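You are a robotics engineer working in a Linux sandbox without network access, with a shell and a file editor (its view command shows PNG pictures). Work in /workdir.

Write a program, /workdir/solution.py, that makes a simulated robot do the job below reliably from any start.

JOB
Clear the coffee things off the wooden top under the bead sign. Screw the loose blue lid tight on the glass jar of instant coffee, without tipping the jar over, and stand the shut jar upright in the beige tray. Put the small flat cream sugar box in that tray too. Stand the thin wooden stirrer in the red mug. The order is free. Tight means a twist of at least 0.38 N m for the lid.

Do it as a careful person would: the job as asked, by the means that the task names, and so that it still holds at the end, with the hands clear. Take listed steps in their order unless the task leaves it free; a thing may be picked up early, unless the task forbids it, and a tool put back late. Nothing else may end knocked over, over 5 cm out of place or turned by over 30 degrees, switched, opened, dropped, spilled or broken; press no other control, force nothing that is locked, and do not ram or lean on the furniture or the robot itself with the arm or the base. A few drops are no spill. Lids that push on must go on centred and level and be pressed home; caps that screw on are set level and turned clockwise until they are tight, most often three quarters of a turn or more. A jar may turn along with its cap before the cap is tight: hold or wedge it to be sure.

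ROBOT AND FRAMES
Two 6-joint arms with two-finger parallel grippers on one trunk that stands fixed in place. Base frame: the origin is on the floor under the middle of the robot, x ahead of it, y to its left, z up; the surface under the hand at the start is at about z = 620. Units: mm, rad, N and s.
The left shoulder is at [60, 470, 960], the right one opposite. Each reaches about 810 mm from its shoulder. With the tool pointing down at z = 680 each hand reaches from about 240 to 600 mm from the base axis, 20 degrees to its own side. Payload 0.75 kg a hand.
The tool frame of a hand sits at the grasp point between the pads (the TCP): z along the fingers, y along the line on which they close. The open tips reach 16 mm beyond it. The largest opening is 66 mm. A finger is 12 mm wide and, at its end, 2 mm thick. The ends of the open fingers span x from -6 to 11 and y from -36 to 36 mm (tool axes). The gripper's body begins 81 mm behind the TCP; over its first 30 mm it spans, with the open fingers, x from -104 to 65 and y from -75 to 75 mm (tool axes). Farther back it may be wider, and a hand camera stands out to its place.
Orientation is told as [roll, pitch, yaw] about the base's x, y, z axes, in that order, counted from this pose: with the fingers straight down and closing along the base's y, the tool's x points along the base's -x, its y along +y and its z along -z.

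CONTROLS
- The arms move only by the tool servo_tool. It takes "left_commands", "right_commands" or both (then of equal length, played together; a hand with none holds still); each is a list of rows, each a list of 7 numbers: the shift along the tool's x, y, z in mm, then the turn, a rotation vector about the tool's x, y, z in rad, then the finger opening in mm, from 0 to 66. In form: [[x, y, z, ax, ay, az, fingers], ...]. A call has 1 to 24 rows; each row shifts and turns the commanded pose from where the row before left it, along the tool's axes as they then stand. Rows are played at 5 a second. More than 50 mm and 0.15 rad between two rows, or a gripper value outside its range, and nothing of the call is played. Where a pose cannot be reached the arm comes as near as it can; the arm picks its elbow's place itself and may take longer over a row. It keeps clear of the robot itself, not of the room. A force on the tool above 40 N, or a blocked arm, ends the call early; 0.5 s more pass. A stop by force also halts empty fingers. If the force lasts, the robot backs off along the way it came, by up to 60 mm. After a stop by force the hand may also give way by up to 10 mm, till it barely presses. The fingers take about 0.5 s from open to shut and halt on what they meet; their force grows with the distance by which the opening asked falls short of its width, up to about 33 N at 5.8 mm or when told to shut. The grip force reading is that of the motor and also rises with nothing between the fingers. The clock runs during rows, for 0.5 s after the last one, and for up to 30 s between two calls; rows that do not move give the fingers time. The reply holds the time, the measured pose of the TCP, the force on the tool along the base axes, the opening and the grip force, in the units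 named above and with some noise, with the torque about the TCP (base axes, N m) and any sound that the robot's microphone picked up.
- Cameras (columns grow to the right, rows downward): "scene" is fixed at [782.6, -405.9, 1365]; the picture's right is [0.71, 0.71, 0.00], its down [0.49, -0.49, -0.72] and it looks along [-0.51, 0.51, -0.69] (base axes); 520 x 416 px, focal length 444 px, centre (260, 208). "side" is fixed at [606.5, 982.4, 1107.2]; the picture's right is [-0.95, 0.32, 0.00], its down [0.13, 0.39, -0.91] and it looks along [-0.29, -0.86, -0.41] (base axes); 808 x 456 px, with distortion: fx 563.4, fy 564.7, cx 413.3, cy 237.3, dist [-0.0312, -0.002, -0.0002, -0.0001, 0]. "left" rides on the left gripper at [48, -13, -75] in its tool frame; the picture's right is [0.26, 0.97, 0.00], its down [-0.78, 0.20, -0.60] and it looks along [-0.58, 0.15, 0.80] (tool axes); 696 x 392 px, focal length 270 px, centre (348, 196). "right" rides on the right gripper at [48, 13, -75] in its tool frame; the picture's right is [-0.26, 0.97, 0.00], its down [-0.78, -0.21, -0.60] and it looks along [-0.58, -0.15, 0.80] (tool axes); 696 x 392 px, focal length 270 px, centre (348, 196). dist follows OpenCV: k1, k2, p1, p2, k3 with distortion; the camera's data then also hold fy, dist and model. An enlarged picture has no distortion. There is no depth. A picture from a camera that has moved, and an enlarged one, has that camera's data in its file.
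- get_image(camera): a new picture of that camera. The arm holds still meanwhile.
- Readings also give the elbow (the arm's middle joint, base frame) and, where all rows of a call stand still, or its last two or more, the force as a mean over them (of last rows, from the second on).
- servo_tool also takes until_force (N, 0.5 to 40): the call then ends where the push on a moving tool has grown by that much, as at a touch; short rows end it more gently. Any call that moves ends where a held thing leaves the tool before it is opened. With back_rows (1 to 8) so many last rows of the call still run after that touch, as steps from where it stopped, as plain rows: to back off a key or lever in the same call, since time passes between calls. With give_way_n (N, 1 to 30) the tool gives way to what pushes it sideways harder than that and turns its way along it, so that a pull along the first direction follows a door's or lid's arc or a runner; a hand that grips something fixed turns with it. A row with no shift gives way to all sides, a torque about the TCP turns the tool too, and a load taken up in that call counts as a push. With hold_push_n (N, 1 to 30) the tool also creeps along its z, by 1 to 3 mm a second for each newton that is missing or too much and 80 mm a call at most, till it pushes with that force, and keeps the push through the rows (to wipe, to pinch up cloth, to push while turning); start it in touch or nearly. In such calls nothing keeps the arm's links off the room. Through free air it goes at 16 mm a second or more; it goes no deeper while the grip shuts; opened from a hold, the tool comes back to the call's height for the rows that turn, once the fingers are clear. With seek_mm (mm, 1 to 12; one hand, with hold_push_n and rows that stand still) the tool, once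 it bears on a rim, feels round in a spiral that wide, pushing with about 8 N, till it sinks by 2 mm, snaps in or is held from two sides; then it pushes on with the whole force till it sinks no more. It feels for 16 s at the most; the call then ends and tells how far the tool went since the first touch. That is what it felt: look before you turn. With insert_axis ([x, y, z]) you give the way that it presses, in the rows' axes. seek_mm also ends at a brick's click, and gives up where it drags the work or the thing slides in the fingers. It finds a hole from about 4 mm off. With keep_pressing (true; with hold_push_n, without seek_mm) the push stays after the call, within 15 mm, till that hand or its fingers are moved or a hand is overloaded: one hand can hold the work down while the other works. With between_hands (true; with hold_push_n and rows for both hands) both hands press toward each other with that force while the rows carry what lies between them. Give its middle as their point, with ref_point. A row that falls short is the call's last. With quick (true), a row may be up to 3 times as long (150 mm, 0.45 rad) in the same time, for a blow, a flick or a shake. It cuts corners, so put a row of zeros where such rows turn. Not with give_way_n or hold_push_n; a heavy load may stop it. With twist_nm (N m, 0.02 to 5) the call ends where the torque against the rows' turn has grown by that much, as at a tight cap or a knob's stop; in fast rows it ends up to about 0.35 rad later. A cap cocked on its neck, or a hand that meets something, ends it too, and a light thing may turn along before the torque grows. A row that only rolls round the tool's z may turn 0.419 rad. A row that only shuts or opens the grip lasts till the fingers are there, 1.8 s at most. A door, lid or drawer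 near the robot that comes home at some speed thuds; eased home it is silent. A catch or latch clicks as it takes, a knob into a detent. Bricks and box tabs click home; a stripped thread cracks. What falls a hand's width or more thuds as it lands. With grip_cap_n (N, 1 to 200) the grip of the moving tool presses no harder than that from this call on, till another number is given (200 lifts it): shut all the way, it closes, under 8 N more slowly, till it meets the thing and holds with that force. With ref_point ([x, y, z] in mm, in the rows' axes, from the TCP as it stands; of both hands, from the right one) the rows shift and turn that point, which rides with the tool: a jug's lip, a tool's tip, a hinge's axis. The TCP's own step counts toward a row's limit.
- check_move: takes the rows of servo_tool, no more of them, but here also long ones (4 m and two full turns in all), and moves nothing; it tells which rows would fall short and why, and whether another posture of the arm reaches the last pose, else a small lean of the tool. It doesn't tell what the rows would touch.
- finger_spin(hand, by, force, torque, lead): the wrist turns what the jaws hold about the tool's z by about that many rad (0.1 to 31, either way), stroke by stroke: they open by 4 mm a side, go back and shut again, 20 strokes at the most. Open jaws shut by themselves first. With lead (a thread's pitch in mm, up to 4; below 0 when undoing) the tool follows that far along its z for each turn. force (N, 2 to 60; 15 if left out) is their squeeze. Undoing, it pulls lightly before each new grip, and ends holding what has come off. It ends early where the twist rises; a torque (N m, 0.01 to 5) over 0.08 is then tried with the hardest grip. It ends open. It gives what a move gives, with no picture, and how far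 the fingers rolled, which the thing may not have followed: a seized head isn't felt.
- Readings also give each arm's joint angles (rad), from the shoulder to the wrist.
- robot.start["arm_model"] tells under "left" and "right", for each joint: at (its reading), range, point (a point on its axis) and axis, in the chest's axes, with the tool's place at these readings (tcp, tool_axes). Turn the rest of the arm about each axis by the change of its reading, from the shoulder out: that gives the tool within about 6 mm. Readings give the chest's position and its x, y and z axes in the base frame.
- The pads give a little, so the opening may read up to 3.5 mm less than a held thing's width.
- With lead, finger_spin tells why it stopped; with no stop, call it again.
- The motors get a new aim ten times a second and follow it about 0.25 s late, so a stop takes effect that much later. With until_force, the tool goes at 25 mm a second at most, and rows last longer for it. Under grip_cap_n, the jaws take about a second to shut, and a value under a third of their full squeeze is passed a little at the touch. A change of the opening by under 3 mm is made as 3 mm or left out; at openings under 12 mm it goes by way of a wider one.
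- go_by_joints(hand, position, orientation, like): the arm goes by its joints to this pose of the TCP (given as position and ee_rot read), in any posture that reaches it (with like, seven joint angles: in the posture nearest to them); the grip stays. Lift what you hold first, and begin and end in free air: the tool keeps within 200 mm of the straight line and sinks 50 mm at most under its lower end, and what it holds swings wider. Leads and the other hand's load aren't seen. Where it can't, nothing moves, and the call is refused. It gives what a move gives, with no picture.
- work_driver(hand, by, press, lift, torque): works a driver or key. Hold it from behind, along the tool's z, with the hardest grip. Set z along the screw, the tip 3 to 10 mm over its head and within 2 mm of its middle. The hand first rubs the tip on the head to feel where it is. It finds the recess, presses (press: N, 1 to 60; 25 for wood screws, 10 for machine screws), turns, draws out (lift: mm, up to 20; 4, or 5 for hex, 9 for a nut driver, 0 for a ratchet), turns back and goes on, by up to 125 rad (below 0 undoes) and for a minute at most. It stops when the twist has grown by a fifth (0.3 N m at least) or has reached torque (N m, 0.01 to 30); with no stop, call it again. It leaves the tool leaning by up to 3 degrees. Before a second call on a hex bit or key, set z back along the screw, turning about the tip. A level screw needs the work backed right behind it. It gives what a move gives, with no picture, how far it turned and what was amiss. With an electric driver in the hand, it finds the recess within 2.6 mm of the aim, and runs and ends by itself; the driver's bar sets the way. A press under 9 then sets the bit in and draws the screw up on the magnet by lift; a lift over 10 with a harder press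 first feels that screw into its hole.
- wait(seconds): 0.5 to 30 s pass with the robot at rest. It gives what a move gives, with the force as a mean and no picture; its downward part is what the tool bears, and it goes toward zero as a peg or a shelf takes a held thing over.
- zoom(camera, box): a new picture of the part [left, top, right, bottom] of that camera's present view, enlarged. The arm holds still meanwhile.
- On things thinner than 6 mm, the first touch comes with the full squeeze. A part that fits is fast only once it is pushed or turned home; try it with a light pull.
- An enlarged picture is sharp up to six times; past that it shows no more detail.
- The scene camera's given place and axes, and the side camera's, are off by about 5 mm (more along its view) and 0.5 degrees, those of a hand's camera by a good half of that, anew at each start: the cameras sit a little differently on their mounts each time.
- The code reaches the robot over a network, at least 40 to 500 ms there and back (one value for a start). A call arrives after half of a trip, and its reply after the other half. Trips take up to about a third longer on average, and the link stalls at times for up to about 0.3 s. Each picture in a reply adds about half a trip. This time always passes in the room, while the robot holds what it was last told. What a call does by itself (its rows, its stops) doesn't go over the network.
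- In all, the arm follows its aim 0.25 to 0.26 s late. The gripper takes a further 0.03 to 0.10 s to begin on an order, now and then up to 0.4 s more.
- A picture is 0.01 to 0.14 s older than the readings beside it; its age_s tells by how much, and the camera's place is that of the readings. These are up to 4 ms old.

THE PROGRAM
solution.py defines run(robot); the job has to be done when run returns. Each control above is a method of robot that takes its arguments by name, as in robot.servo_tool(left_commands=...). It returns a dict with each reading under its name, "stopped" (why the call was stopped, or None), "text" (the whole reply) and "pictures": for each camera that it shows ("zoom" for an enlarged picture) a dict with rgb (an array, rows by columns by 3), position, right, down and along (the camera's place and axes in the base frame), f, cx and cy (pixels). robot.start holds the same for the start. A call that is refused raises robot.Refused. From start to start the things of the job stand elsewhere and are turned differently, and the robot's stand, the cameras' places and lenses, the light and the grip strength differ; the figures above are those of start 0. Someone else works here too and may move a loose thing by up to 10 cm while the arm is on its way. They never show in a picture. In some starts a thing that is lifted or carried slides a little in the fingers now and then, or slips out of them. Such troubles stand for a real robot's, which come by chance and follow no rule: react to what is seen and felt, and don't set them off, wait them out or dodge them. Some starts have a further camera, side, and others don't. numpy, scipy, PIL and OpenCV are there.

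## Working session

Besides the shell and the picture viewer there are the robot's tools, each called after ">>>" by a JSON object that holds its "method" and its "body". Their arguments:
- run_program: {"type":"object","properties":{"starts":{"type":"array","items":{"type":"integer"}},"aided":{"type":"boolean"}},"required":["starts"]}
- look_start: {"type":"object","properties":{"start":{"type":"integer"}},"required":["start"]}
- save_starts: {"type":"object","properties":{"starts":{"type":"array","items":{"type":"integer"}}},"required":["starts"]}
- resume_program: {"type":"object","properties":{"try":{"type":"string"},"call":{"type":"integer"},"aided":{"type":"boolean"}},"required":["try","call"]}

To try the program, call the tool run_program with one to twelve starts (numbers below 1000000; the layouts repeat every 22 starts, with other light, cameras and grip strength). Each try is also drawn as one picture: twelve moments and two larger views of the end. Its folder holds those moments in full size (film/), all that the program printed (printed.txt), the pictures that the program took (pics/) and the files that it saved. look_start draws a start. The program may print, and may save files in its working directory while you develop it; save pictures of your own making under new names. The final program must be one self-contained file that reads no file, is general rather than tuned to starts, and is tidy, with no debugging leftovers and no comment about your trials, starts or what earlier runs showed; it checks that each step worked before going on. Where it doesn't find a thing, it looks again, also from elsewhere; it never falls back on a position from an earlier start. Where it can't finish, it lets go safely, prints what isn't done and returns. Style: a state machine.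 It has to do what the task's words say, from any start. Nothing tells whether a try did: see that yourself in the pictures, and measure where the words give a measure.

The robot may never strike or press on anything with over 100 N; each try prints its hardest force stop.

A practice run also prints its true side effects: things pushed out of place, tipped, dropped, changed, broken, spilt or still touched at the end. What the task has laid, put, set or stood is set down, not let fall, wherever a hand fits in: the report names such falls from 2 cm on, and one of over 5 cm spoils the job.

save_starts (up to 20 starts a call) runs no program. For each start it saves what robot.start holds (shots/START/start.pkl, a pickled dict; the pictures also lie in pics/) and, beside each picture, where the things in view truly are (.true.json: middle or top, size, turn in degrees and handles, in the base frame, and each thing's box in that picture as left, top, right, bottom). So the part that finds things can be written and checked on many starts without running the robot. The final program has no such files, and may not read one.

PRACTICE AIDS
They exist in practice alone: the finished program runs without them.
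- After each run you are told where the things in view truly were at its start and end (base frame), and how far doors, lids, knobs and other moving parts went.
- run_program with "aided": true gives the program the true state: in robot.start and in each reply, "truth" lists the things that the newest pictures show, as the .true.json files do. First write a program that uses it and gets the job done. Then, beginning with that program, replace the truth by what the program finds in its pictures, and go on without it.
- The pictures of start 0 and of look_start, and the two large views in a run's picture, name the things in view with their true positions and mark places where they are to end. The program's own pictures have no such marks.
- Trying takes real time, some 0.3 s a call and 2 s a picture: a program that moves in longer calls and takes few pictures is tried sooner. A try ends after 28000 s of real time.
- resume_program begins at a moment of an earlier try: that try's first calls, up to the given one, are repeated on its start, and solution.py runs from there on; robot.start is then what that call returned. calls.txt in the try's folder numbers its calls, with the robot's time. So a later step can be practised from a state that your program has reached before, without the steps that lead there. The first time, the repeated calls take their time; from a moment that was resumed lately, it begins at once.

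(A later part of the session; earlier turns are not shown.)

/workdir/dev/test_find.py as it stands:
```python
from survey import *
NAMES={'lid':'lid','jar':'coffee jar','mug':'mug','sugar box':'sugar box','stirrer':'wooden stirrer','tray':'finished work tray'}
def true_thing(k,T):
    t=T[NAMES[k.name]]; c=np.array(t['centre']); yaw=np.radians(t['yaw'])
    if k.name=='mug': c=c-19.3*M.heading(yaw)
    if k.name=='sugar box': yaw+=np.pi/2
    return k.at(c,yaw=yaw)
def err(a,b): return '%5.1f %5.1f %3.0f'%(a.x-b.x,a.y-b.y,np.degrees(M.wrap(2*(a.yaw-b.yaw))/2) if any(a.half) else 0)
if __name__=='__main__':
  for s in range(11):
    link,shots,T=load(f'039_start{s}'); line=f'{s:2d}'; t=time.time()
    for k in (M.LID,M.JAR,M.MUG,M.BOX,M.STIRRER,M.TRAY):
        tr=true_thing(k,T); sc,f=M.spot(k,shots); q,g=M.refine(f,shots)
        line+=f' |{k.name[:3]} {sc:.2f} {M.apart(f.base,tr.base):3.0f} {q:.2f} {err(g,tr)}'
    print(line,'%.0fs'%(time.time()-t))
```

>>> {"method": "run_program", "body": {"starts": [2,12,13,14,16,17,18,19,20,21], "aided": true}}

```text
start 2: the program ran to its end; ended at 556 s after 394 calls; force stops 0; side effects: none; picture: runs/048_start2/film.png
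truly, at the start (base frame, mm): coffee jar middle [358.0, 73.0, 701.0], turned 113.0 degrees; wooden stirrer middle [415.0, -317.0, 622.0], turned 93.0 degrees; staff mug0 top [574.0, -128.0, 626.0], turned -92.0 degrees; finished work tray top [454.0, 354.0, 622.0], turned -40.0 degrees; sugar box middle [516.0, 97.0, 626.0], turned 170.0 degrees; lid middle [360.0, -90.0, 633.0], turned -90.0 degrees; mug middle [573.0, -147.0, 668.0], turned -92.0 degrees; finished work tray middle [454.0, 354.0, 640.0], turned -40.0 degrees; button middle [836.0, 311.0, 853.0], turned 131.0 degrees; round bead middle [837.0, 375.0, 860.0], turned -122.0 degrees; button middle [836.0, 277.0, 853.0], turned -105.0 degrees; round bead middle [837.0, 408.0, 860.0], turned 114.0 degrees; star charm middle [835.0, 215.0, 853.0], turned 148.0 degrees; round bead middle [836.0, 311.0, 787.0], turned 63.0 degrees; round bead middle [837.0, 278.0, 787.0], turned -173.0 degrees; star charm middle [837.0, 179.0, 853.0], turned -88.0 degrees
truly, at the end (base frame, mm): coffee jar middle [408.0, 392.0, 705.0], turned 132.0 degrees; wooden stirrer middle [595.0, -121.0, 688.0], turned 19.0 degrees; staff mug0 top [574.0, -128.0, 626.0], turned -92.0 degrees; finished work tray top [454.0, 354.0, 622.0], turned -40.0 degrees; sugar box middle [496.0, 321.0, 630.0], turned -135.0 degrees; lid middle [408.0, 392.0, 778.0], turned 71.0 degrees; finished work tray middle [454.0, 354.0, 640.0], turned -40.0 degrees; mug middle [573.0, -147.0, 668.0], turned -92.0 degrees
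truly, parts that move: second top second small parts cabinet drawer slides from 0 (shut) to 125 (open) mm: 0 at the start, 0 to 0 on the way, 0 at the end; second top third small parts cabinet drawer slides from 0 (shut) to 125 (open) mm: 0 at the start, 0 to 0 on the way, 0 at the end; top plan chest drawer slides from 0 (shut) to 613 (open) mm: 0 at the start, 0 to 0 on the way, 0 at the end; top left small parts cabinet drawer slides from 0 (shut) to 125 (open) mm: 0 at the start, 0 to 0 on the way, 0 at the end; capsule machine crank turns from 0 (shut) to 1110 (open) degrees: 0 at the start, 0 to 0 on the way, 0 at the end; second plan chest drawer slides from 0 (shut) to 613 (open) mm: -0 at the start, -0 to -0 on the way, -0 at the end; third plan chest drawer slides from 0 (shut) to 613 (open) mm: 0 at the start, 0 to 0 on the way, 0 at the end; bottom right small parts cabinet drawer slides from 0 (shut) to 125 (open) mm: 0 at the start, 0 to 0 on the way, 0 at the end
The job is done.

start 12: the program ran to its end; ended at 589 s after 416 calls; force stops 0; side effects: none; picture: runs/048_start12/film.png
truly, at the start (base frame, mm): coffee jar middle [442.0, 150.0, 701.0], turned -29.0 degrees; wooden stirrer middle [286.0, -103.0, 622.0], turned -8.0 degrees; staff mug0 top [432.0, -172.0, 626.0], turned 12.0 degrees; finished work tray top [440.0, 412.0, 622.0], turned -38.0 degrees; sugar box middle [413.0, 37.0, 626.0], turned -91.0 degrees; lid middle [310.0, 10.0, 633.0], turned -90.0 degrees; mug middle [450.0, -168.0, 668.0], turned 12.0 degrees; finished work tray middle [440.0, 412.0, 640.0], turned -38.0 degrees; star charm middle [785.0, 315.0, 853.0], turned 148.0 degrees; star charm middle [787.0, 279.0, 853.0], turned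 -88.0 degrees; round bead middle [787.0, 217.0, 860.0], turned 165.0 degrees; button middle [787.0, 377.0, 853.0], turned -105.0 degrees; round bead middle [787.0, 183.0, 860.0], turned -71.0 degrees; button middle [787.0, 411.0, 853.0], turned 131.0 degrees; top plan chest drawer middle [509.0, 130.0, 532.0], slid to 0.0 (shut 0.0, open 613.0)
truly, at the end (base frame, mm): coffee jar middle [396.0, 447.0, 705.0], turned -3.0 degrees; wooden stirrer middle [286.0, -103.0, 622.0], turned -8.0 degrees; staff mug0 top [432.0, -172.0, 626.0], turned 12.0 degrees; finished work tray top [440.0, 412.0, 622.0], turned -38.0 degrees; sugar box middle [486.0, 380.0, 630.0], turned -146.0 degrees; lid middle [396.0, 447.0, 777.0], turned 132.0 degrees; capsule machine crank middle [580.0, -580.0, 901.0], turned to 0.0 degrees (shut 0.0, open 1110.0); mug middle [450.0, -168.0, 668.0], turned 12.0 degrees; finished work tray middle [440.0, 412.0, 640.0], turned -38.0 degrees; hopper capsule middle [649.0, -520.0, 1065.0], turned -91.0 degrees; hopper capsule middle [649.0, -570.0, 1065.0], turned -90.0 degrees; hopper capsule middle [674.0, -545.0, 1100.0], turned -90.0 degrees; hopper capsule middle [649.0, -620.0, 1065.0], turned -89.0 degrees
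truly, parts that move: top plan chest drawer slides from 0 (shut) to 613 (open) mm: 0 at the start, 0 to 0 on the way, 0 at the end; capsule machine crank turns from 0 (shut) to 1110 (open) degrees: 0 at the start, 0 to 0 on the way, 0 at the end; top right small parts cabinet drawer slides from 0 (shut) to 125 (open) mm: 0 at the start, 0 to 0 on the way, 0 at the end; top third small parts cabinet drawer slides from 0 (shut) to 125 (open) mm: 0 at the start, 0 to 0 on the way, 0 at the end; second right small parts cabinet drawer slides from 0 (shut) to 125 (open) mm: 0 at the start, 0 to 0 on the way, 0 at the end; second top second small parts cabinet drawer slides from 0 (shut) to 125 (open) mm: 0 at the start, 0 to 0 on the way, 0 at the end; top second small parts cabinet drawer slides from 0 (shut) to 125 (open) mm: 0 at the start, 0 to 0 on the way, 0 at the end; top left small parts cabinet drawer slides from 0 (shut) to 125 (open) mm: 0 at the start, 0 to 0 on the way, 0 at the end
Setback: the left arm was stopped: stopped in row 4 (left hand): the held thing left the tool; the commanded p
Not done: stand the stirrer in the mug.

start 13: the program ran to its end; ended at 530 s after 400 calls; force stops 0; side effects: none; picture: runs/048_start13/film.png
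truly, at the start (base frame, mm): coffee jar middle [327.0, 47.0, 701.0], turned 180.0 degrees; wooden stirrer middle [262.0, -226.0, 622.0], turned 127.0 degrees; staff mug0 top [491.0, -212.0, 626.0], turned 24.0 degrees; finished work tray top [348.0, 363.0, 622.0], turned -101.0 degrees; sugar box middle [565.0, 122.0, 626.0], turned 161.0 degrees; mug middle [508.0, -204.0, 668.0], turned 24.0 degrees; lid middle [310.0, -40.0, 633.0], turned -90.0 degrees; finished work tray middle [348.0, 363.0, 640.0], turned -101.0 degrees; letter S bead middle [786.0, -103.0, 859.0], turned -62.0 degrees; letter T bead middle [786.0, -166.0, 859.0], turned -98.0 degrees; letter S bead middle [786.0, -69.0, 859.0], turned -98.0 degrees; letter M bead middle [786.0, -103.0, 786.0], turned -62.0 degrees; letter N bead middle [786.0, -166.0, 786.0], turned -98.0 degrees; letter R bead middle [786.0, -6.0, 859.0], turned -62.0 degrees; letter M bead middle [786.0, -69.0, 786.0], turned -98.0 degrees; letter N bead middle [786.0, -200.0, 786.0], turned -62.0 degrees
truly, at the end (base frame, mm): coffee jar middle [355.0, 419.0, 705.0], turned -154.0 degrees; wooden stirrer middle [497.0, -209.0, 680.0], turned -142.0 degrees; staff mug0 top [491.0, -212.0, 626.0], turned 24.0 degrees; finished work tray top [348.0, 363.0, 622.0], turned -101.0 degrees; sugar box middle [339.0, 308.0, 630.0], turned 63.0 degrees; lid middle [355.0, 419.0, 777.0], turned -175.0 degrees; finished work tray middle [348.0, 363.0, 640.0], turned -101.0 degrees; mug middle [508.0, -205.0, 668.0], turned 24.0 degrees
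truly, parts that move: top third small parts cabinet drawer slides from 0 (shut) to 125 (open) mm: 0 at the start, 0 to 0 on the way, 0 at the end; top second small parts cabinet drawer slides from 0 (shut) to 125 (open) mm: 0 at the start, 0 to 0 on the way, 0 at the end; top left small parts cabinet drawer slides from 0 (shut) to 125 (open) mm: 0 at the start, 0 to 0 on the way, 0 at the end; second top third small parts cabinet drawer slides from 0 (shut) to 125 (open) mm: 0 at the start, 0 to 0 on the way, 0 at the end; top plan chest drawer slides from 0 (shut) to 613 (open) mm: 0 at the start, 0 to 0 on the way, 0 at the end; capsule machine crank turns from 0 (shut) to 1110 (open) degrees: 0 at the start, 0 to 0 on the way, 0 at the end; top right small parts cabinet drawer slides from 0 (shut) to 125 (open) mm: 0 at the start, 0 to 0 on the way, 0 at the end; bottom right small parts cabinet drawer slides from 0 (shut) to 125 (open) mm: 0 at the start, 0 to 0 on the way, 0 at the end
The job is done.

start 14: the program ran to its end; ended at 741 s after 481 calls; force stops 0; side effects: coffee jar tipped; coffee jar was dropped, not set down; picture: runs/048_start14/film.png
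truly, at the start (base frame, mm): coffee jar middle [309.0, 63.0, 701.0], turned 91.0 degrees; wooden stirrer middle [318.0, -144.0, 622.0], turned -36.0 degrees; staff mug0 top [453.0, -70.0, 626.0], turned -3.0 degrees; finished work tray top [328.0, 333.0, 622.0], turned 79.0 degrees; sugar box middle [547.0, 150.0, 626.0], turned 57.0 degrees; lid middle [310.0, -40.0, 633.0], turned -90.0 degrees; mug middle [472.0, -71.0, 668.0], turned -3.0 degrees; round bead middle [787.0, 425.0, 860.0], turned -122.0 degrees; button middle [786.0, 361.0, 853.0], turned 131.0 degrees; button middle [786.0, 327.0, 853.0], turned -105.0 degrees; round bead middle [787.0, 458.0, 860.0], turned 114.0 degrees; star charm middle [785.0, 265.0, 853.0], turned 148.0 degrees; round bead middle [820.0, 424.0, 860.0], turned 145.0 degrees; round bead middle [786.0, 361.0, 787.0], turned 63.0 degrees; button middle [819.0, 362.0, 853.0], turned -74.0 degrees; star charm middle [787.0, 229.0, 853.0], turned -88.0 degrees
truly, at the end (base frame, mm): coffee jar middle [389.0, 309.0, 663.0], turned 169.0 degrees; wooden stirrer middle [443.0, -81.0, 684.0], turned -136.0 degrees; staff mug0 top [453.0, -70.0, 626.0], turned -3.0 degrees; finished work tray top [334.0, 332.0, 622.0], turned 80.0 degrees; sugar box middle [261.0, 258.0, 630.0], turned 72.0 degrees; lid middle [403.0, 379.0, 662.0], turned 169.0 degrees; finished work tray middle [334.0, 332.0, 640.0], turned 80.0 degrees; capsule machine crank middle [580.0, -630.0, 901.0], turned to 0.0 degrees (shut 0.0, open 1110.0); hopper capsule middle [649.0, -569.0, 1065.0], turned -91.0 degrees; mug middle [472.0, -71.0, 668.0], turned -3.0 degrees; hopper capsule middle [649.0, -620.0, 1065.0], turned -90.0 degrees
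truly, parts that move: top third small parts cabinet drawer slides from 0 (shut) to 125 (open) mm: 0 at the start, 0 to 0 on the way, 0 at the end; top right small parts cabinet drawer slides from 0 (shut) to 125 (open) mm: 0 at the start, 0 to 0 on the way, 0 at the end; top plan chest drawer slides from 0 (shut) to 613 (open) mm: 0 at the start, 0 to 0 on the way, 0 at the end; second top second small parts cabinet drawer slides from 0 (shut) to 125 (open) mm: 0 at the start, 0 to 0 on the way, 0 at the end; second top third small parts cabinet drawer slides from 0 (shut) to 125 (open) mm: 0 at the start, 0 to 0 on the way, 0 at the end; second third small parts cabinet drawer slides from 0 (shut) to 125 (open) mm: 0 at the start, 0 to 0 on the way, 0 at the end; second second second small parts cabinet drawer slides from 0 (shut) to 125 (open) mm: 0 at the start, 0 to 0 on the way, 0 at the end; capsule machine crank turns from 0 (shut) to 1110 (open) degrees: 0 at the start, 0 to 0 on the way, 0 at the end
Setback: the left arm was stopped: stopped in row 10 (left hand): the held thing left the tool; the commanded 
Not done: screw the lid tight; stand the jar in the tray.

start 16: the program ran to its end; ended at 640 s after 407 calls; force stops 0; side effects: none; picture: runs/048_start16/film.png
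truly, at the start (base frame, mm): coffee jar middle [305.0, 74.0, 701.0], turned -9.0 degrees; wooden stirrer middle [296.0, -305.0, 622.0], turned -46.0 degrees; staff mug0 top [498.0, -151.0, 626.0], turned 32.0 degrees; finished work tray top [392.0, 359.0, 622.0], turned 113.0 degrees; sugar box middle [459.0, 55.0, 626.0], turned 98.0 degrees; mug middle [514.0, -141.0, 668.0], turned 32.0 degrees; star charm middle [785.0, 265.0, 853.0], turned 148.0 degrees; button middle [787.0, 327.0, 853.0], turned -105.0 degrees; star charm middle [787.0, 229.0, 853.0], turned -88.0 degrees; button middle [787.0, 361.0, 853.0], turned 131.0 degrees; lid middle [310.0, -40.0, 633.0], turned -90.0 degrees; round bead middle [787.0, 167.0, 860.0], turned 165.0 degrees; finished work tray middle [392.0, 359.0, 640.0], turned 113.0 degrees; round bead middle [787.0, 327.0, 787.0], turned -173.0 degrees; button middle [787.0, 264.0, 780.0], turned 80.0 degrees; round bead middle [787.0, 424.0, 860.0], turned -122.0 degrees
truly, at the end (base frame, mm): coffee jar middle [368.0, 413.0, 705.0], turned 23.0 degrees; wooden stirrer middle [513.0, -137.0, 689.0], turned 42.0 degrees; staff mug0 top [498.0, -151.0, 626.0], turned 32.0 degrees; finished work tray top [392.0, 359.0, 622.0], turned 113.0 degrees; sugar box middle [418.0, 308.0, 630.0], turned 134.0 degrees; lid middle [368.0, 413.0, 778.0], turned -164.0 degrees; finished work tray middle [392.0, 359.0, 640.0], turned 113.0 degrees; capsule machine crank middle [580.0, -630.0, 901.0], turned to 0.0 degrees (shut 0.0, open 1110.0); mug middle [514.0, -141.0, 668.0], turned 32.0 degrees; hopper capsule middle [649.0, -570.0, 1065.0], turned -91.0 degrees; hopper capsule middle [649.0, -620.0, 1065.0], turned -90.0 degrees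; hopper capsule middle [700.0, -570.0, 1065.0], turned -90.0 degrees
truly, parts that move: top third small parts cabinet drawer slides from 0 (shut) to 125 (open) mm: 0 at the start, 0 to 0 on the way, 0 at the end; top right small parts cabinet drawer slides from 0 (shut) to 125 (open) mm: 0 at the start, 0 to 0 on the way, 0 at the end; top second small parts cabinet drawer slides from 0 (shut) to 125 (open) mm: 0 at the start, 0 to 0 on the way, 0 at the end; second top third small parts cabinet drawer slides from 0 (shut) to 125 (open) mm: 0 at the start, 0 to 0 on the way, 0 at the end; top plan chest drawer slides from 0 (shut) to 613 (open) mm: 0 at the start, 0 to 0 on the way, 0 at the end; second top second small parts cabinet drawer slides from 0 (shut) to 125 (open) mm: 0 at the start, 0 to 0 on the way, 0 at the end; capsule machine crank turns from 0 (shut) to 1110 (open) degrees: 0 at the start, 0 to 0 on the way, 0 at the end; top left small parts cabinet drawer slides from 0 (shut) to 125 (open) mm: 0 at the start, 0 to 0 on the way, 0 at the end
The job is done.

start 17: the program ran to its end; ended at 547 s after 413 calls; force stops 0; side effects: none; picture: runs/048_start17/film.png
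truly, at the start (base frame, mm): coffee jar middle [384.0, 48.0, 701.0], turned 94.0 degrees; wooden stirrer middle [312.0, -369.0, 622.0], turned -131.0 degrees; staff mug0 top [548.0, -280.0, 626.0], turned -71.0 degrees; finished work tray top [484.0, 267.0, 622.0], turned 114.0 degrees; sugar box middle [483.0, 47.0, 626.0], turned 119.0 degrees; lid middle [310.0, -90.0, 633.0], turned -90.0 degrees; mug middle [554.0, -298.0, 668.0], turned -71.0 degrees; finished work tray middle [484.0, 267.0, 640.0], turned 114.0 degrees; letter S bead middle [786.0, -119.0, 859.0], turned -98.0 degrees; letter S bead middle [786.0, -153.0, 859.0], turned -62.0 degrees; round bead middle [787.0, 117.0, 860.0], turned 165.0 degrees; round bead middle [787.0, 83.0, 860.0], turned -71.0 degrees; letter R bead middle [786.0, -56.0, 859.0], turned -62.0 degrees; star charm middle [787.0, 179.0, 853.0], turned -88.0 degrees; letter T bead middle [786.0, -216.0, 859.0], turned -98.0 degrees; star charm middle [785.0, 215.0, 853.0], turned 148.0 degrees
truly, at the end (base frame, mm): coffee jar middle [457.0, 321.0, 705.0], turned 102.0 degrees; wooden stirrer middle [554.0, -278.0, 680.0], turned -161.0 degrees; staff mug0 top [548.0, -280.0, 626.0], turned -71.0 degrees; finished work tray top [484.0, 267.0, 622.0], turned 114.0 degrees; sugar box middle [519.0, 221.0, 630.0], turned -121.0 degrees; lid middle [457.0, 321.0, 778.0], turned 150.0 degrees; mug middle [554.0, -298.0, 668.0], turned -71.0 degrees; finished work tray middle [484.0, 267.0, 640.0], turned 114.0 degrees; capsule machine crank middle [580.0, -680.0, 901.0], turned to 0.0 degrees (shut 0.0, open 1110.0)
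truly, parts that move: top left small parts cabinet drawer slides from 0 (shut) to 125 (open) mm: 0 at the start, 0 to 0 on the way, 0 at the end; second top right small parts cabinet drawer slides from 0 (shut) to 125 (open) mm: 0 at the start, 0 to 0 on the way, 0 at the end; capsule machine crank turns from 0 (shut) to 1110 (open) degrees: 0 at the start, 0 to 0 on the way, 0 at the end; top plan chest drawer slides from 0 (shut) to 613 (open) mm: 0 at the start, 0 to 0 on the way, 0 at the end; second plan chest drawer slides from 0 (shut) to 613 (open) mm: -0 at the start, -0 to -0 on the way, -0 at the end; third plan chest drawer slides from 0 (shut) to 613 (open) mm: 0 at the start, 0 to 0 on the way, 0 at the end
The job is done.

start 18: the program ran to its end; ended at 494 s after 394 calls; force stops 0; side effects: none; picture: runs/048_start18/film.png
truly, at the start (base frame, mm): coffee jar middle [295.0, 160.0, 701.0], turned 143.0 degrees; wooden stirrer middle [308.0, -202.0, 622.0], turned 38.0 degrees; staff mug0 top [511.0, -132.0, 626.0], turned 41.0 degrees; finished work tray top [461.0, 377.0, 622.0], turned -161.0 degrees; sugar box middle [464.0, 41.0, 626.0], turned -60.0 degrees; lid middle [310.0, 10.0, 633.0], turned -90.0 degrees; finished work tray middle [461.0, 377.0, 640.0], turned -161.0 degrees; mug middle [525.0, -120.0, 668.0], turned 41.0 degrees; button middle [787.0, 377.0, 853.0], turned -105.0 degrees; button middle [787.0, 411.0, 853.0], turned 131.0 degrees; round bead middle [787.0, 474.0, 860.0], turned -122.0 degrees; star charm middle [785.0, 315.0, 853.0], turned 148.0 degrees; round bead middle [787.0, 508.0, 860.0], turned 114.0 degrees; star charm middle [787.0, 279.0, 853.0], turned -88.0 degrees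; round bead middle [787.0, 377.0, 787.0], turned -173.0 degrees; round bead middle [787.0, 411.0, 787.0], turned 63.0 degrees
truly, at the end (base frame, mm): coffee jar middle [407.0, 365.0, 705.0], turned 158.0 degrees; wooden stirrer middle [530.0, -123.0, 687.0], turned 31.0 degrees; staff mug0 top [511.0, -132.0, 626.0], turned 41.0 degrees; finished work tray top [462.0, 377.0, 622.0], turned -161.0 degrees; sugar box middle [516.0, 396.0, 630.0], turned -31.0 degrees; lid middle [407.0, 365.0, 778.0], turned 113.0 degrees; capsule machine crank middle [580.0, -580.0, 901.0], turned to 0.0 degrees (shut 0.0, open 1110.0); finished work tray middle [462.0, 377.0, 640.0], turned -161.0 degrees; hopper capsule middle [649.0, -520.0, 1065.0], turned -91.0 degrees; mug middle [525.0, -120.0, 668.0], turned 41.0 degrees; hopper capsule middle [700.0, -520.0, 1065.0], turned -90.0 degrees; hopper capsule middle [674.0, -545.0, 1100.0], turned -90.0 degrees
truly, parts that move: top plan chest drawer slides from 0 (shut) to 613 (open) mm: 0 at the start, 0 to 0 on the way, 0 at the end; capsule machine crank turns from 0 (shut) to 1110 (open) degrees: 0 at the start, 0 to 0 on the way, 0 at the end; second right small parts cabinet drawer slides from 0 (shut) to 125 (open) mm: 0 at the start, 0 to 0 on the way, 0 at the end; second third small parts cabinet drawer slides from 0 (shut) to 125 (open) mm: 0 at the start, 0 to 0 on the way, 0 at the end; second second third small parts cabinet drawer slides from 0 (shut) to 125 (open) mm: 0 at the start, 0 to 0 on the way, 0 at the end; top second small parts cabinet drawer slides from 0 (shut) to 125 (open) mm: 0 at the start, 0 to 0 on the way, 0 at the end; second second small parts cabinet drawer slides from 0 (shut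) to 125 (open) mm: 0 at the start, 0 to 0 on the way, 0 at the end; second plan chest drawer slides from 0 (shut) to 613 (open) mm: -0 at the start, -0 to -0 on the way, -0 at the end
Setback: the left arm was stopped: stopped in row 6 (left hand): the held thing left the tool; the commanded p
The job is done.

start 19: the program ran to its end; ended at 579 s after 407 calls; force stops 0; side effects: none; picture: runs/048_start19/film.png
truly, at the start (base frame, mm): coffee jar middle [339.0, 109.0, 701.0], turned 173.0 degrees; wooden stirrer middle [361.0, -231.0, 622.0], turned -167.0 degrees; staff mug0 top [552.0, -118.0, 626.0], turned 87.0 degrees; finished work tray top [596.0, 385.0, 622.0], turned -149.0 degrees; sugar box middle [512.0, 80.0, 626.0], turned 41.0 degrees; lid middle [360.0, 10.0, 633.0], turned -90.0 degrees; mug middle [553.0, -99.0, 668.0], turned 87.0 degrees
truly, at the end (base frame, mm): coffee jar middle [639.0, 427.0, 705.0], turned -179.0 degrees; wooden stirrer middle [558.0, -115.0, 680.0], turned -156.0 degrees; staff mug0 top [552.0, -118.0, 626.0], turned 87.0 degrees; finished work tray top [596.0, 385.0, 622.0], turned -149.0 degrees; sugar box middle [549.0, 356.0, 630.0], turned 99.0 degrees; lid middle [639.0, 427.0, 778.0], turned 111.0 degrees; mug middle [553.0, -99.0, 668.0], turned 87.0 degrees; finished work tray middle [596.0, 385.0, 640.0], turned -149.0 degrees
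truly, parts that move: top right small parts cabinet drawer slides from 0 (shut) to 125 (open) mm: 0 at the start, 0 to 0 on the way, 0 at the end; top third small parts cabinet drawer slides from 0 (shut) to 125 (open) mm: 0 at the start, 0 to 0 on the way, 0 at the end; second top third small parts cabinet drawer slides from 0 (shut) to 125 (open) mm: 0 at the start, 0 to 0 on the way, 0 at the end; second top right small parts cabinet drawer slides from 0 (shut) to 125 (open) mm: 0 at the start, 0 to 0 on the way, 0 at the end; top plan chest drawer slides from 0 (shut) to 613 (open) mm: 0 at the start, 0 to 0 on the way, 0 at the end; top second small parts cabinet drawer slides from 0 (shut) to 125 (open) mm: 0 at the start, 0 to 0 on the way, 0 at the end; capsule machine crank turns from 0 (shut) to 1110 (open) degrees: 0 at the start, 0 to 0 on the way, 0 at the end; second plan chest drawer slides from 0 (shut) to 613 (open) mm: -0 at the start, -0 to -0 on the way, -0 at the end
The job is done.

start 20: the program ran to its end; ended at 535 s after 388 calls; force stops 0; side effects: none; picture: runs/048_start20/film.png
truly, at the start (base frame, mm): coffee jar middle [272.0, 99.0, 701.0], turned 90.0 degrees; wooden stirrer middle [328.0, -333.0, 622.0], turned -34.0 degrees; staff mug0 top [587.0, -113.0, 626.0], turned 113.0 degrees; finished work tray top [420.0, 418.0, 622.0], turned 152.0 degrees; sugar box middle [453.0, 112.0, 626.0], turned 111.0 degrees; lid middle [310.0, -40.0, 633.0], turned -90.0 degrees; finished work tray middle [420.0, 418.0, 640.0], turned 152.0 degrees; button middle [787.0, 361.0, 853.0], turned 131.0 degrees; button middle [787.0, 327.0, 853.0], turned -105.0 degrees; round bead middle [787.0, 424.0, 860.0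], turned -122.0 degrees; star charm middle [785.0, 265.0, 853.0], turned 148.0 degrees; round bead middle [787.0, 458.0, 860.0], turned 114.0 degrees; mug middle [580.0, -96.0, 668.0], turned 113.0 degrees; star charm middle [787.0, 229.0, 853.0], turned -88.0 degrees; button middle [820.0, 361.0, 853.0], turned -74.0 degrees; button middle [820.0, 327.0, 853.0], turned 162.0 degrees
truly, at the end (base frame, mm): coffee jar middle [367.0, 445.0, 705.0], turned 122.0 degrees; wooden stirrer middle [610.0, -105.0, 689.0], turned 22.0 degrees; staff mug0 top [587.0, -113.0, 626.0], turned 113.0 degrees; finished work tray top [420.0, 418.0, 622.0], turned 152.0 degrees; sugar box middle [468.0, 392.0, 630.0], turned 79.0 degrees; lid middle [367.0, 445.0, 778.0], turned 109.0 degrees; finished work tray middle [420.0, 418.0, 640.0], turned 152.0 degrees; capsule machine crank middle [580.0, -630.0, 901.0], turned to 0.0 degrees (shut 0.0, open 1110.0); hopper capsule middle [649.0, -570.0, 1065.0], turned -91.0 degrees; mug middle [580.0, -96.0, 668.0], turned 113.0 degrees; hopper capsule middle [700.0, -570.0, 1065.0], turned -90.0 degrees
truly, parts that move: top third small parts cabinet drawer slides from 0 (shut) to 125 (open) mm: 0 at the start, 0 to 0 on the way, 0 at the end; top right small parts cabinet drawer slides from 0 (shut) to 125 (open) mm: 0 at the start, 0 to 0 on the way, 0 at the end; top second small parts cabinet drawer slides from 0 (shut) to 125 (open) mm: 0 at the start, 0 to 0 on the way, 0 at the end; second third small parts cabinet drawer slides from 0 (shut) to 125 (open) mm: 0 at the start, 0 to 0 on the way, 0 at the end; second right small parts cabinet drawer slides from 0 (shut) to 125 (open) mm: 0 at the start, 0 to 0 on the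 way, 0 at the end; second second small parts cabinet drawer slides from 0 (shut) to 125 (open) mm: 0 at the start, 0 to 0 on the way, 0 at the end; second top third small parts cabinet drawer slides from 0 (shut) to 125 (open) mm: 0 at the start, 0 to 0 on the way, 0 at the end; second top second small parts cabinet drawer slides from 0 (shut) to 125 (open) mm: 0 at the start, 0 to 0 on the way, 0 at the end
The job is done.

start 21: the program ran to its end; ended at 584 s after 439 calls; force stops 0; side effects: none; picture: runs/048_start21/film.png
truly, at the start (base frame, mm): coffee jar middle [488.0, 51.0, 701.0], turned 130.0 degrees; wooden stirrer middle [311.0, -342.0, 622.0], turned -94.0 degrees; staff mug0 top [510.0, -158.0, 626.0], turned 170.0 degrees; finished work tray top [492.0, 336.0, 622.0], turned -35.0 degrees; sugar box middle [451.0, -56.0, 626.0], turned 157.0 degrees; mug middle [492.0, -155.0, 668.0], turned 170.0 degrees; lid middle [310.0, -90.0, 633.0], turned -90.0 degrees; finished work tray middle [492.0, 336.0, 640.0], turned -35.0 degrees; star charm middle [787.0, 179.0, 853.0], turned -88.0 degrees; round bead middle [787.0, 117.0, 860.0], turned 165.0 degrees; star charm middle [785.0, 215.0, 853.0], turned 148.0 degrees; round bead middle [787.0, 83.0, 860.0], turned -71.0 degrees; letter S bead middle [786.0, -153.0, 859.0], turned -62.0 degrees; letter S bead middle [786.0, -119.0, 859.0], turned -98.0 degrees; letter T bead middle [786.0, -216.0, 859.0], turned -98.0 degrees; button middle [787.0, 277.0, 853.0], turned -105.0 degrees
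truly, at the end (base frame, mm): coffee jar middle [445.0, 369.0, 705.0], turned 117.0 degrees; wooden stirrer middle [532.0, -145.0, 689.0], turned -146.0 degrees; staff mug0 top [510.0, -158.0, 626.0], turned 170.0 degrees; finished work tray top [492.0, 336.0, 622.0], turned -35.0 degrees; sugar box middle [543.0, 301.0, 630.0], turned 1.0 degrees; lid middle [445.0, 369.0, 778.0], turned 159.0 degrees; mug middle [492.0, -155.0, 668.0], turned 170.0 degrees; finished work tray middle [492.0, 336.0, 640.0], turned -35.0 degrees; capsule machine crank middle [580.0, -680.0, 901.0], turned to 0.0 degrees (shut 0.0, open 1110.0)
truly, parts that move: top plan chest drawer slides from 0 (shut) to 613 (open) mm: 0 at the start, 0 to 0 on the way, 0 at the end; second top second small parts cabinet drawer slides from 0 (shut) to 125 (open) mm: 0 at the start, 0 to 0 on the way, 0 at the end; second top left small parts cabinet drawer slides from 0 (shut) to 125 (open) mm: 0 at the start, 0 to 0 on the way, 0 at the end; top left small parts cabinet drawer slides from 0 (shut) to 125 (open) mm: 0 at the start, 0 to 0 on the way, 0 at the end; second top right small parts cabinet drawer slides from 0 (shut) to 125 (open) mm: 0 at the start, 0 to 0 on the way, 0 at the end; second top third small parts cabinet drawer slides from 0 (shut) to 125 (open) mm: 0 at the start, 0 to 0 on the way, 0 at the end; capsule machine crank turns from 0 (shut) to 1110 (open) degrees: 0 at the start, 0 to 0 on the way, 0 at the end; second plan chest drawer slides from 0 (shut) to 613 (open) mm: -0 at the start, -0 to -0 on the way, -0 at the end
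The job is done.
```

```bash
cd /workdir; cat dev/log.sh; grep -v "score\|in mug\|lid on jar" runs/048_start14/log.txt | cut -c1-220 | head -120
```

```text
#!/bin/bash
# log.sh run [from] [lines]: the printed log without the survey lines
grep -v 'score\|lid on jar\|in mug' /workdir/runs/$1/log.txt | sed 's/watch [a-z]* \[[0 .]*\]//g; s/ tilt 0.000 0.000//; s/  */ /g' | tail -n +${2:-1} | head -${3:-60} | cut -c1-220
STEP 63.7 box_to_tray 24.0 Transfer [545.04 155.65 629.5    0.2    0.02] left sugar box 85 [314.12 281.38 633.5    0.2   -1.14]
   watch mug [0. 0.]   watch tray [0.02]   watch jar []   look sugar box q 0.97 d [0.  0.2 0. ] tilt 0.000 0.000
   look sugar box q 0.61 d [-0.3  0.6  0. ] tilt 0.000 0.000
   at grasp [-0.07 -1.5  -0.79  0.   -0.  ] [-15.4  10.7   9.9]
   width 39.3 7.9
   lifted [ 0.6 -0.7  1.   0.  -0. ] -5.219167624551176 [14.2 -9.6 -7.8]
   watch mug [0. 0.]   watch tray [0.02]   watch jar [0.]   set down [ 1.68 -0.03  3.15  0.   -0.01] [-8.2  4.3 16.4]
STEP 134.5 lid_to_jar 24.0 Transfer [307.67  67.6  772.     0.     0.  ] left jar 18 [380.  95. 772.   0.   0.]
   watch mug [0. 0.]   watch tray [0.02]   watch jar [0.06 0.  ]   look jar q 0.68 d [ 0.4 -1.3  0. ] tilt 0.000 0.000
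   look jar q 0.62 d [0.  0.3 0. ] tilt 0.000 0.000
   at grasp [-0.12  0.07 -1.41 -0.   -0.  ] [-7.9 14.1  3.4]
   width 59.4 32.8
   lifted [ 0.6 -1.3 -1.7 -0.  -0. ] -7.44407621440206 [ -0.8  -0.6 -14.7]
   watch mug [0.03 0.  ]   watch tray [0.]   set down [ 1.43 -0.28  4.08  0.01  0.  ] [ 1.   0.2 15. ]
STEP 202.2 lid_to_jar 24.0 Transfer [309.87 -37.08 634.5    0.2    0.38] left lid 190 [485.   155.   634.5    0.2   -1.14]
   watch mug [0. 0.]   watch tray [0.]   watch jar [0.03 0.  ]   look lid q 1.00 d [0.1 0.8 0. ] tilt 0.000 0.000
   look lid q 0.77 d [-0.5  0.3  0. ] tilt 0.000 0.000
   at grasp [-1.04 -0.39  0.14  0.   -0.  ] [-9.8 17.7  9.3]
   width 63.3 32.6
   lifted [-0.4  1.2 -2.8 -0.  -0. ] -0.0 [-0.5 -0.3 -7.7]
   watch mug [0. 0.]   watch tray [0.]   watch jar [0. 0.]   set down [ 2.45 -1.52  1.91  0.01 -0.  ] [-15.5  10.7  10.2]
STEP 274.0 lid_to_jar 24.0 Transfer [483.05 152.04 634.5    0.35  -0.76] left lid 18 [485.   170.   634.5    0.35  -1.14]
   watch mug [0. 0.]   watch tray [0.]   watch jar [0. 0.]   look lid q 1.00 d [0.  1.5 0. ] tilt 0.000 0.000
   look lid q 1.00 d [ 0.3 -0.3  0. ] tilt 0.000 0.000
   at grasp [-0.29  0.46 -1.06 -0.   -0.  ] [-13.6   8.3   7.5]
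   width 63.9 32.8
   lifted [-4.3 -0.1 -2.  -0.  -0. ] -0.0 [ 13.4  -7.5 -12.8]
   watch mug [0.]   watch tray [0.]   watch jar [0.]   set down [ 0.6  -0.11 -0.94  0.    0.  ] [-10.8   6.6  10. ]
STEP 337.8 lid_to_jar 24.0 Capping [485.31 168.48 634.5    0.    -1.14]
   look jar q 0.78 d [ 0.1 -0.4  0. ] tilt 0.000 0.000
   watch mug [0. 0.]   watch tray [0.]   watch jar [0.]   look lid q 1.00 d [0.3 1.3 0. ] tilt 0.000 0.000
   look lid q 1.00 d [0.3 0.  0. ] tilt 0.000 0.000
   at grasp [ 0.14 -0.6  -1.72 -0.    0.01] [-15.2  11.2   7.4]
   width 63.9 32.9
   lifted [ 0.6  1.2 -0.1 -0.   0. ] -0.0 [-0.1  0.4 -7.9]
   watch mug [0.]   watch tray [0. 0.]   watch jar [0.04 0.  ]   look lid q 1.00 d [-0.4  0.8  2. ] tilt 0.000 0.000
   hold [-0.8  0.2 22.5]
   hooked depth 19.3 [-0.3  0.8 -0.3] [-0.7  1.3  6. ]
   watch mug [0.]   watch tray [0. 0.]   watch jar [0.03 0.  ]   pressed [ 0.1  0.2 -0.4] [ 2.8 -3.4 20.7]
   run down [-1.   0.5 -0.3] [-9.5 11.  20.6] [-0.44 -0.4   0.19] [ 0.003  0.002  0.011 -0.002 -0.006  0.014]
STEP 436.7 lid_to_jar 24.0 Tightening [375.04 100.3  776.     0.     1.27]
   watch mug [0.]   watch tray [0.]   watch jar [0.02]   look jar q 1.00 d [-1.3 -1.3  0. ] tilt 0.000 0.000
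   look jar q 1.00 d [ 0.  -0.5  0. ] tilt 0.000 0.000
   at grasp [ 0.07 -0.03  0.04 -0.    0.  ] [-12.8  13.2   3.3]
   width 64.5 33.3
   look jar q 0.53 d [-0.2 -2.7 -2.9] tilt 0.000 0.000
   astride [ 0.  -1.3 -0.8 -0.  -0. ] [ -7.9 -13.3   9.5]
   wedged 759.0 [-6.3 -6.2 19.5] None
   twist 0.226 [ 0.16 -0.08 -0.08] stopped in row 15 (left hand): the torque grew by 
   wedged 758.8 [ 2.1  8.3 10.2] None
   twist 0.249 [ 0.32 -0.07 -0.06] stopped in row 5 (left hand): the torque grew by t
STEP 542.4 jar_to_tray 24.0 Transfer [373.26  99.07 776.     0.     0.  ] left jar 58 [334.28 391.14 780.     0.     0.  ]
   watch mug [0. 0.]   watch tray [0.]   watch jar [0.03 0.  ]   look jar q 1.00 d [-0.1 -0.9  0. ] tilt 0.000 0.000
   look jar q 1.00 d [-0.3  0.3  0. ] tilt 0.000 0.000
   at grasp [ 0.87 -0.94  1.7   0.   -0.  ] [-11.   12.9   2.8]
   width 63.3 32.9
   lifted [ 0.5 -1.  -1.8 -0.  -0. ] -6.6048982695396035 [  2.7  -2.9 -14.8]
Setback: the left arm was stopped: stopped in row 10 (left hand): the held thing left the tool; the commanded pose is now the measured one.
STEP 637.0 stirrer_to_mug 24.0 Transfer [ 361.82 -171.48  626.5    -0.35   -1.4 ] right stirrer 300 [460.89 -58.31 746.15   1.1    0.  ]
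   watch mug [0. 0.]   watch tray []   watch jar [0.01]   look stirrer q 1.00 d [-0.4  0.4  0. ] tilt 0.000 0.000
   look stirrer q 0.97 d [ 0.  -0.3  0. ] tilt 0.000 0.000
   at grasp [ 0.16 -0.62  0.79 -0.    0.  ] [-11.2  -8.8  11.4]
   width 9.0 17.7
   lifted [-1.5 -1.6 -1.7 -0.   0. ] -0.0 [-2.9 -1.6 -8.5]
   watch mug [0.]   watch tray []   watch jar [0.01]   set down [-0.17 -0.26  0.01  0.   -0.  ] [-7.5 -6.3  9.2]
Not done: screw the lid tight; stand the jar in the tray.
```

```bash
cd /workdir; grep "STEP\|Setback" runs/048_start12/log.txt | cut -c1-220; tail -12 runs/048_start12/log.txt; echo; grep "STEP\|Setback" runs/048_start18/log.txt | cut -c1-220
```

```text
STEP 85.0 box_to_tray 24.0 Transfer [407.5   40.99 629.5    0.35   0.89] left sugar box 190 [476.48 382.73 633.5    0.35  -0.76]
STEP 151.1 lid_to_jar 24.0 Transfer [435.2 154.2 772.    0.    0. ] left jar 18 [380. 110. 772.   0.   0.]
Setback: the left arm was stopped: stopped in row 4 (left hand): the held thing left the tool; the commanded pose is now the measured one.
STEP 240.5 lid_to_jar 24.0 Transfer [405.33 129.33 772.     0.     0.  ] left jar 18 [380. 110. 772.   0.   0.]
STEP 302.7 lid_to_jar 24.0 Capping [304.61  13.23 634.5    0.     1.14]
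STEP 409.6 lid_to_jar 24.0 Tightening [377.41 120.04 776.     0.     1.27]
STEP 530.6 jar_to_tray 24.0 Transfer [376.22 118.56 776.     0.     0.  ] left jar 58 [387.38 450.66 780.     0.     0.  ]
   at grasp [-2.44  0.18 -1.42 -0.01  0.  ] [-11.5  12.7   3.4]
   width 64.0 33.4
   lifted [-0.7  0.1 -2.6 -0.  -0. ] -8.480388496871399 [  2.8  -3.2 -13.1]
   watch mug [0.]   watch tray [0.03 0.05]   set down [-2.56  1.   -1.33 -0.01  0.  ] [ 2.4 -1.4 10.6]
   watch mug [0.]   watch tray [0.02 0.02]   tray 620 score 0.66 quality 0.88 [432.3 416.8 620. ]
   mug 620 score 0.37 quality 0.78 [ 429.5 -168.2  620. ]
   jar 624 score 0.58 quality 1.00 [387. 457. 624.]
   lid on jar quality 1.00 [386.1 449.9 764.1]
   sugar box 624 score 0.92 quality 1.00 [476.7 385.  624. ]
   in mug [0.01 0.01 0.03 0.03]
   stirrer 620 score 0.42 quality 0.54 [560.  471.8 620. ]
Not done: stand the stirrer in the mug.

STEP 53.4 box_to_tray 24.0 Transfer [464.01  40.5  629.5    0.35  -0.23] left sugar box 85 [514.79 394.46 633.5    0.35  -0.38]
STEP 110.4 lid_to_jar 24.0 Transfer [294.4  159.73 772.     0.     0.  ] left jar 18 [380. 110. 772.   0.   0.]
STEP 163.3 lid_to_jar 24.0 Capping [310.21  10.   634.5    0.     1.14]
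STEP 242.7 lid_to_jar 24.0 Tightening [376.56 118.22 776.     0.     1.26]
STEP 327.1 jar_to_tray 24.0 Transfer [377.15 117.63 776.     0.     0.  ] left jar 58 [409.4  358.95 780.     0.     0.  ]
Setback: the left arm was stopped: stopped in row 6 (left hand): the held thing left the tool; the commanded pose is now the measured one.
STEP 376.9 jar_to_tray 24.0 Transfer [375.07 120.   776.     0.     0.  ] left jar 58 [409.2  359.04 780.     0.     0.  ]
STEP 431.1 stirrer_to_mug 24.0 Transfer [ 348.97 -170.69  626.5    -0.15   -0.14] right stirrer 300 [ 520.26 -127.98  746.15    1.3     0.  ]
```

```bash
cd /workdir; cat dev/trace.py | head -30; python3 dev/trace.py 048_start14 555 590 "coffee jar" "finished work tray" 2>&1 | cut -c1-250 | tail -30; echo; python3 dev/trace.py 048_start18 340 360 "coffee jar" | cut -c1-250; echo;  python3 dev/trace.py 048_start12 170 200 "coffee jar" | cut -c1-250
```

```text
"""trace.py RUN t0 t1 name...: calls with the true places of the named things"""
import sys; sys.path.insert(0,'/workdir/dev')
import harness, numpy as np
run,a,b=sys.argv[1],float(sys.argv[2]),float(sys.argv[3]); t=0; last={}
for i,(n,kw,r) in enumerate(harness.records(run)):
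    if isinstance(r,dict) and 'time_s' in r: t=r['time_s']
    ch=''
    if isinstance(r,dict):
        for x in r.get('truth') or []:
            if 'centre' in x and any(k in x['name'] for k in sys.argv[4:]):
                v=(x['centre'],x.get('yaw'),x.get('tilt'))
                if last.get(x['name'])!=v: ch+=f" {x['name']} {v}"
                last[x['name']]=v
    if a<=t<=b:
        side=kw.get('camera') or kw.get('hand') or next((k[:-9] for k in kw if k.endswith('_commands')),'left')
        if n=='get_image' or isinstance(r,str): print(i,t,n,side,r if isinstance(r,str) else '',ch)
        elif n!='start': print(i,t,n[:5],side,len(kw.get(side+'_commands',[])),r[side+'_position'],r[side+'_force'],r[side+'_grip_width'],(r['stopped'] or '')[:100],ch)
365 557.0 servo left 7 [372.2, 89.9, 841.2] [0.4, -1.5, -15.7] 63.3   coffee jar ([375.0, 94.0, 753.0], 82.0, 1)
366 558.2 servo left 2 [372.9, 88.7, 843.7] [2.7, -2.9, -14.8] 63.3   coffee jar ([376.0, 93.0, 755.0], 82.0, 0)
367 561.4 servo left 15 [352.7, 266.3, 847.5] [0.4, 0.0, -1.4] 0.0 stopped in row 10 (left hand): the held thing left the tool; the commanded pose is now the measured   coffee jar ([389.0, 309.0, 663.0], 169.0, 90) finished work tray ([334.0, 332.0, 
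368 562.8 servo left 3 [352.6, 266.3, 847.5] [0.5, 0.3, -0.2] 0.0  
369 563.8 go_by right 0 [324.4, -337.7, 963.0] [-1.4, 0.7, -4.0] 66.0  
370 565.3 servo left 3 [352.8, 266.2, 847.6] [-2.9, 2.7, -0.5] 12.0  
371 566.9 servo left 4 [353.8, 263.9, 899.2] [0.2, -0.4, -9.6] 12.0  
372 567.9 servo left 1 [353.1, 262.5, 900.0] [-10.7, 7.1, -1.0] 12.0  
373 570.0 go_by left 0 [307.2, 403.1, 966.7] [11.5, -0.4, -1.1] 12.0  
374 571.8 servo left 3 [306.1, 402.8, 966.9] [11.5, 0.2, 0.9] 66.0  
375 574.2 go_by left 0 [339.4, 294.3, 976.0] [-12.1, 7.0, -3.7] 66.0  
376 575.4 servo left 2 [342.0, 292.4, 979.6] [-12.3, 8.0, -5.5] 66.0  
377 577.8 go_by right 0 [335.2, -229.3, 975.9] [-14.1, -10.0, -5.3] 66.0  
378 579.0 servo right 2 [337.3, -225.6, 983.3] [-1.2, -1.6, -9.2] 66.0  
379 579.0 get_image left  
380 579.0 get_image right  
381 581.8 servo left 6 [299.1, 203.7, 1001.6] [-9.5, 8.4, -3.6] 66.0  
382 583.8 servo right 6 [301.1, -135.5, 998.4] [-12.6, -14.2, -5.2] 66.0  
383 583.8 get_image left  
384 583.8 get_image right  
385 586.7 servo left 6 [449.1, 232.4, 957.7] [-15.6, 6.6, -3.0] 66.0  
386 588.9 servo right 7 [450.6, -167.9, 955.8] [-20.8, -15.4, -5.9] 66.0  
387 588.9 get_image left  
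388 588.9 get_image right  

266 340.0 servo left 3 [379.8, 113.9, 827.9] [5.9, -6.2, 1.9] 0.0  
267 340.8 go_by right 0 [329.4, -333.2, 962.7] [4.0, 2.3, -2.8] 65.9  
268 341.9 servo left 3 [379.7, 114.2, 827.9] [-5.2, 5.0, -0.9] 12.2  
269 343.3 servo left 4 [381.2, 112.3, 881.1] [-1.4, 2.0, -10.7] 12.2  
270 344.0 servo left 1 [381.0, 112.7, 896.9] [-1.5, 1.7, -8.8] 12.2  
271 345.4 go_by left 0 [379.5, 295.1, 945.0] [16.2, -6.8, 1.5] 12.2  
272 346.7 go_by left 0 [297.9, 405.0, 963.5] [13.3, 1.3, 1.4] 12.2  
273 348.2 servo left 3 [297.6, 405.8, 963.2] [7.7, -1.8, -1.9] 65.6  
274 350.4 go_by left 0 [338.0, 303.8, 975.9] [-14.6, 8.1, -5.2] 65.6  
275 351.4 servo left 2 [340.4, 300.9, 979.8] [-0.8, 1.0, -10.1] 65.6  
276 353.6 go_by right 0 [338.3, -219.9, 975.9] [-13.2, -10.1, -4.5] 65.9  
277 354.6 servo right 2 [339.6, -219.5, 977.4] [-0.2, 0.9, -9.4] 65.9  
278 354.6 get_image left  
279 354.6 get_image right  
280 356.6 servo left 6 [302.1, 210.3, 998.6] [-11.7, 11.7, -6.8] 65.6  
281 358.3 servo right 6 [298.9, -128.2, 999.8] [-9.8, -13.4, -4.6] 65.9  
282 358.3 get_image left  
283 358.3 get_image right  

118 170.8 servo left 3 [387.2, 94.1, 807.1] [1.5, -1.1, 0.8] 0.0  
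119 171.6 go_by right 0 [324.8, -341.0, 954.0] [7.2, 2.2, -1.5] 65.9  
120 173.1 servo left 3 [387.2, 94.1, 807.0] [0.9, -1.8, 1.4] 12.0  
121 174.5 servo left 4 [388.6, 92.2, 861.8] [-0.9, 2.4, -9.2] 12.0  
122 175.4 servo left 1 [388.7, 92.2, 899.3] [-1.0, 1.5, -8.3] 12.0  
123 176.8 go_by left 0 [391.4, 284.6, 947.3] [15.0, -7.0, 1.5] 12.0  
124 178.3 go_by left 0 [306.1, 404.0, 962.6] [12.8, -0.8, 2.7] 12.0  
125 179.9 servo left 3 [305.4, 404.6, 962.4] [10.7, -1.3, -0.3] 65.6  
126 182.3 go_by left 0 [345.8, 295.0, 973.3] [-12.0, 7.1, -5.0] 65.6  
127 183.3 servo left 2 [347.2, 294.0, 977.3] [0.3, 1.1, -8.6] 65.6  
128 185.6 go_by right 0 [343.5, -228.5, 971.8] [-10.0, -8.8, -4.9] 65.9  
129 186.7 servo right 2 [345.9, -226.2, 974.1] [-1.2, -2.7, 1.8] 65.9  
130 186.7 get_image left  
131 186.7 get_image right  
132 189.0 servo left 6 [305.3, 201.0, 997.4] [-11.3, 11.4, -5.6] 65.6  
133 190.9 servo right 6 [305.3, -135.3, 993.6] [-9.6, -13.1, -5.6] 65.9  
134 190.9 get_image left  
135 190.9 get_image right  
136 193.4 servo left 7 [457.0, 231.2, 958.4] [-17.6, 9.8, -4.3] 65.6  
137 195.6 servo right 7 [454.5, -164.5, 955.8] [-16.4, -13.7, -5.8] 65.9  
138 195.6 get_image left  
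139 195.6 get_image right  
140 198.1 servo left 7 [404.9, 201.8, 904.8] [4.4, -2.2, 4.2] 65.6  
```

```bash
cd /workdir; grep -n "stirrer\|in mug" runs/048_start12/log.txt | cut -c1-200; cat dev/rec.py | head -40
```

```text
7:   in mug [0.02 0.01 0.03 0.04 0.02 0.02 0.02 0.02]
8:   stirrer 620 score 0.51 quality 0.39 [513.8 506.  620. ]
15:   in mug [0.01 0.01 0.03 0.03]
16:   stirrer 620 score 0.59 quality 0.72 [ 497.6 -297.3  620. ]
30:   in mug [0.02 0.01 0.03 0.04]
31:   stirrer 620 score 0.51 quality 0.62 [ 497.7 -295.1  620. ]
45:   in mug [0.01 0.01 0.03 0.03]
46:   stirrer 620 score 0.48 quality 0.47 [464.  543.3 620. ]
53:   in mug [0.02 0.01 0.03 0.03 0.02 0.02 0.01 0.01 0.01]
54:   stirrer 620 score 0.47 quality 0.37 [524.5 497.5 620. ]
68:   in mug [0.01 0.01 0.03 0.03]
69:   stirrer 620 score 0.49 quality 0.72 [ 497.3 -298.3  620. ]
87:   in mug [0.01 0.01 0.03 0.03]
88:   stirrer 620 score 0.53 quality 0.40 [515.4 506.5 620. ]
94:   in mug [0.02 0.01 0.04 0.03 0.02 0.02 0.02 0.01 0.02]
95:   stirrer 620 score 0.51 quality 0.33 [519.1 500.2 620. ]
112:   in mug [0.02 0.01 0.04 0.03]
113:   stirrer 620 score 0.49 quality 0.49 [448.8 562.9 620. ]
119:   in mug [0.02 0.01 0.04 0.03 0.02 0.02 0.01 0.01 0.02]
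120:   stirrer 620 score 0.46 quality 0.39 [519.9 500.4 620. ]
133:   in mug [0.01 0.01 0.03 0.03]
134:   stirrer 620 score 0.42 quality 0.54 [560.  471.8 620. ]
135:Not done: stand the stirrer in the mug.
from close import *
from test_find import NAMES
class Run:
    def __init__(s,run):
        s.link,s.survey,_=load(run); s.rec=harness.records(run)
    def at(s,i):
        while not(isinstance(s.rec[i][2],dict) and 'left_position' in s.rec[i][2]): i-=1
        s.link.reply=s.rec[i][2]
    def shot(s,i):
        s.at(i); c=s.rec[i][1]['camera']; return M.Shot(getattr(s.link,c).eye,harness.unpack(s.rec[i][2])['pictures'][c])
    def shots(s,a,b):
        out=[]; t=0
        for i,(n,kw,r) in enumerate(s.rec):
            if isinstance(r,dict) and 'time_s' in r: t=r['time_s']
            if n=='get_image' and a<=t<=b: out.append(s.shot(i)); out[-1].i=i
        return out
    def truth(s,i):
        T={}
        for n,kw,r in s.rec[:i+1]:
            if isinstance(r,dict):
                for t in r.get('truth') or []:
                    if 'centre' in t: T[t['name']]=t
        return T
def full(shot,draw=()):
    im=shot.rgb.copy()
    for pts,col in draw:
        for p in shot.project(pts):
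            if np.abs(p).max()<1e4: cv2.circle(im,(int(round(p[0])),int(round(p[1]))),1,col,-1)
    cv2.putText(im,str(getattr(shot,'i','')),(3,385),0,.5,(255,255,0)); return im
if __name__=='__main__':
    import sys
    R=Run(sys.argv[1]); S=R.shots(float(sys.argv[2]),float(sys.argv[3])); print([s.i for s in S]); k=float(sys.argv[4]) if sys.argv[4:] else 1
    sheet([cv2.resize(full(s),None,fx=k,fy=k,interpolation=cv2.INTER_AREA) for s in S],int(2/k))
```

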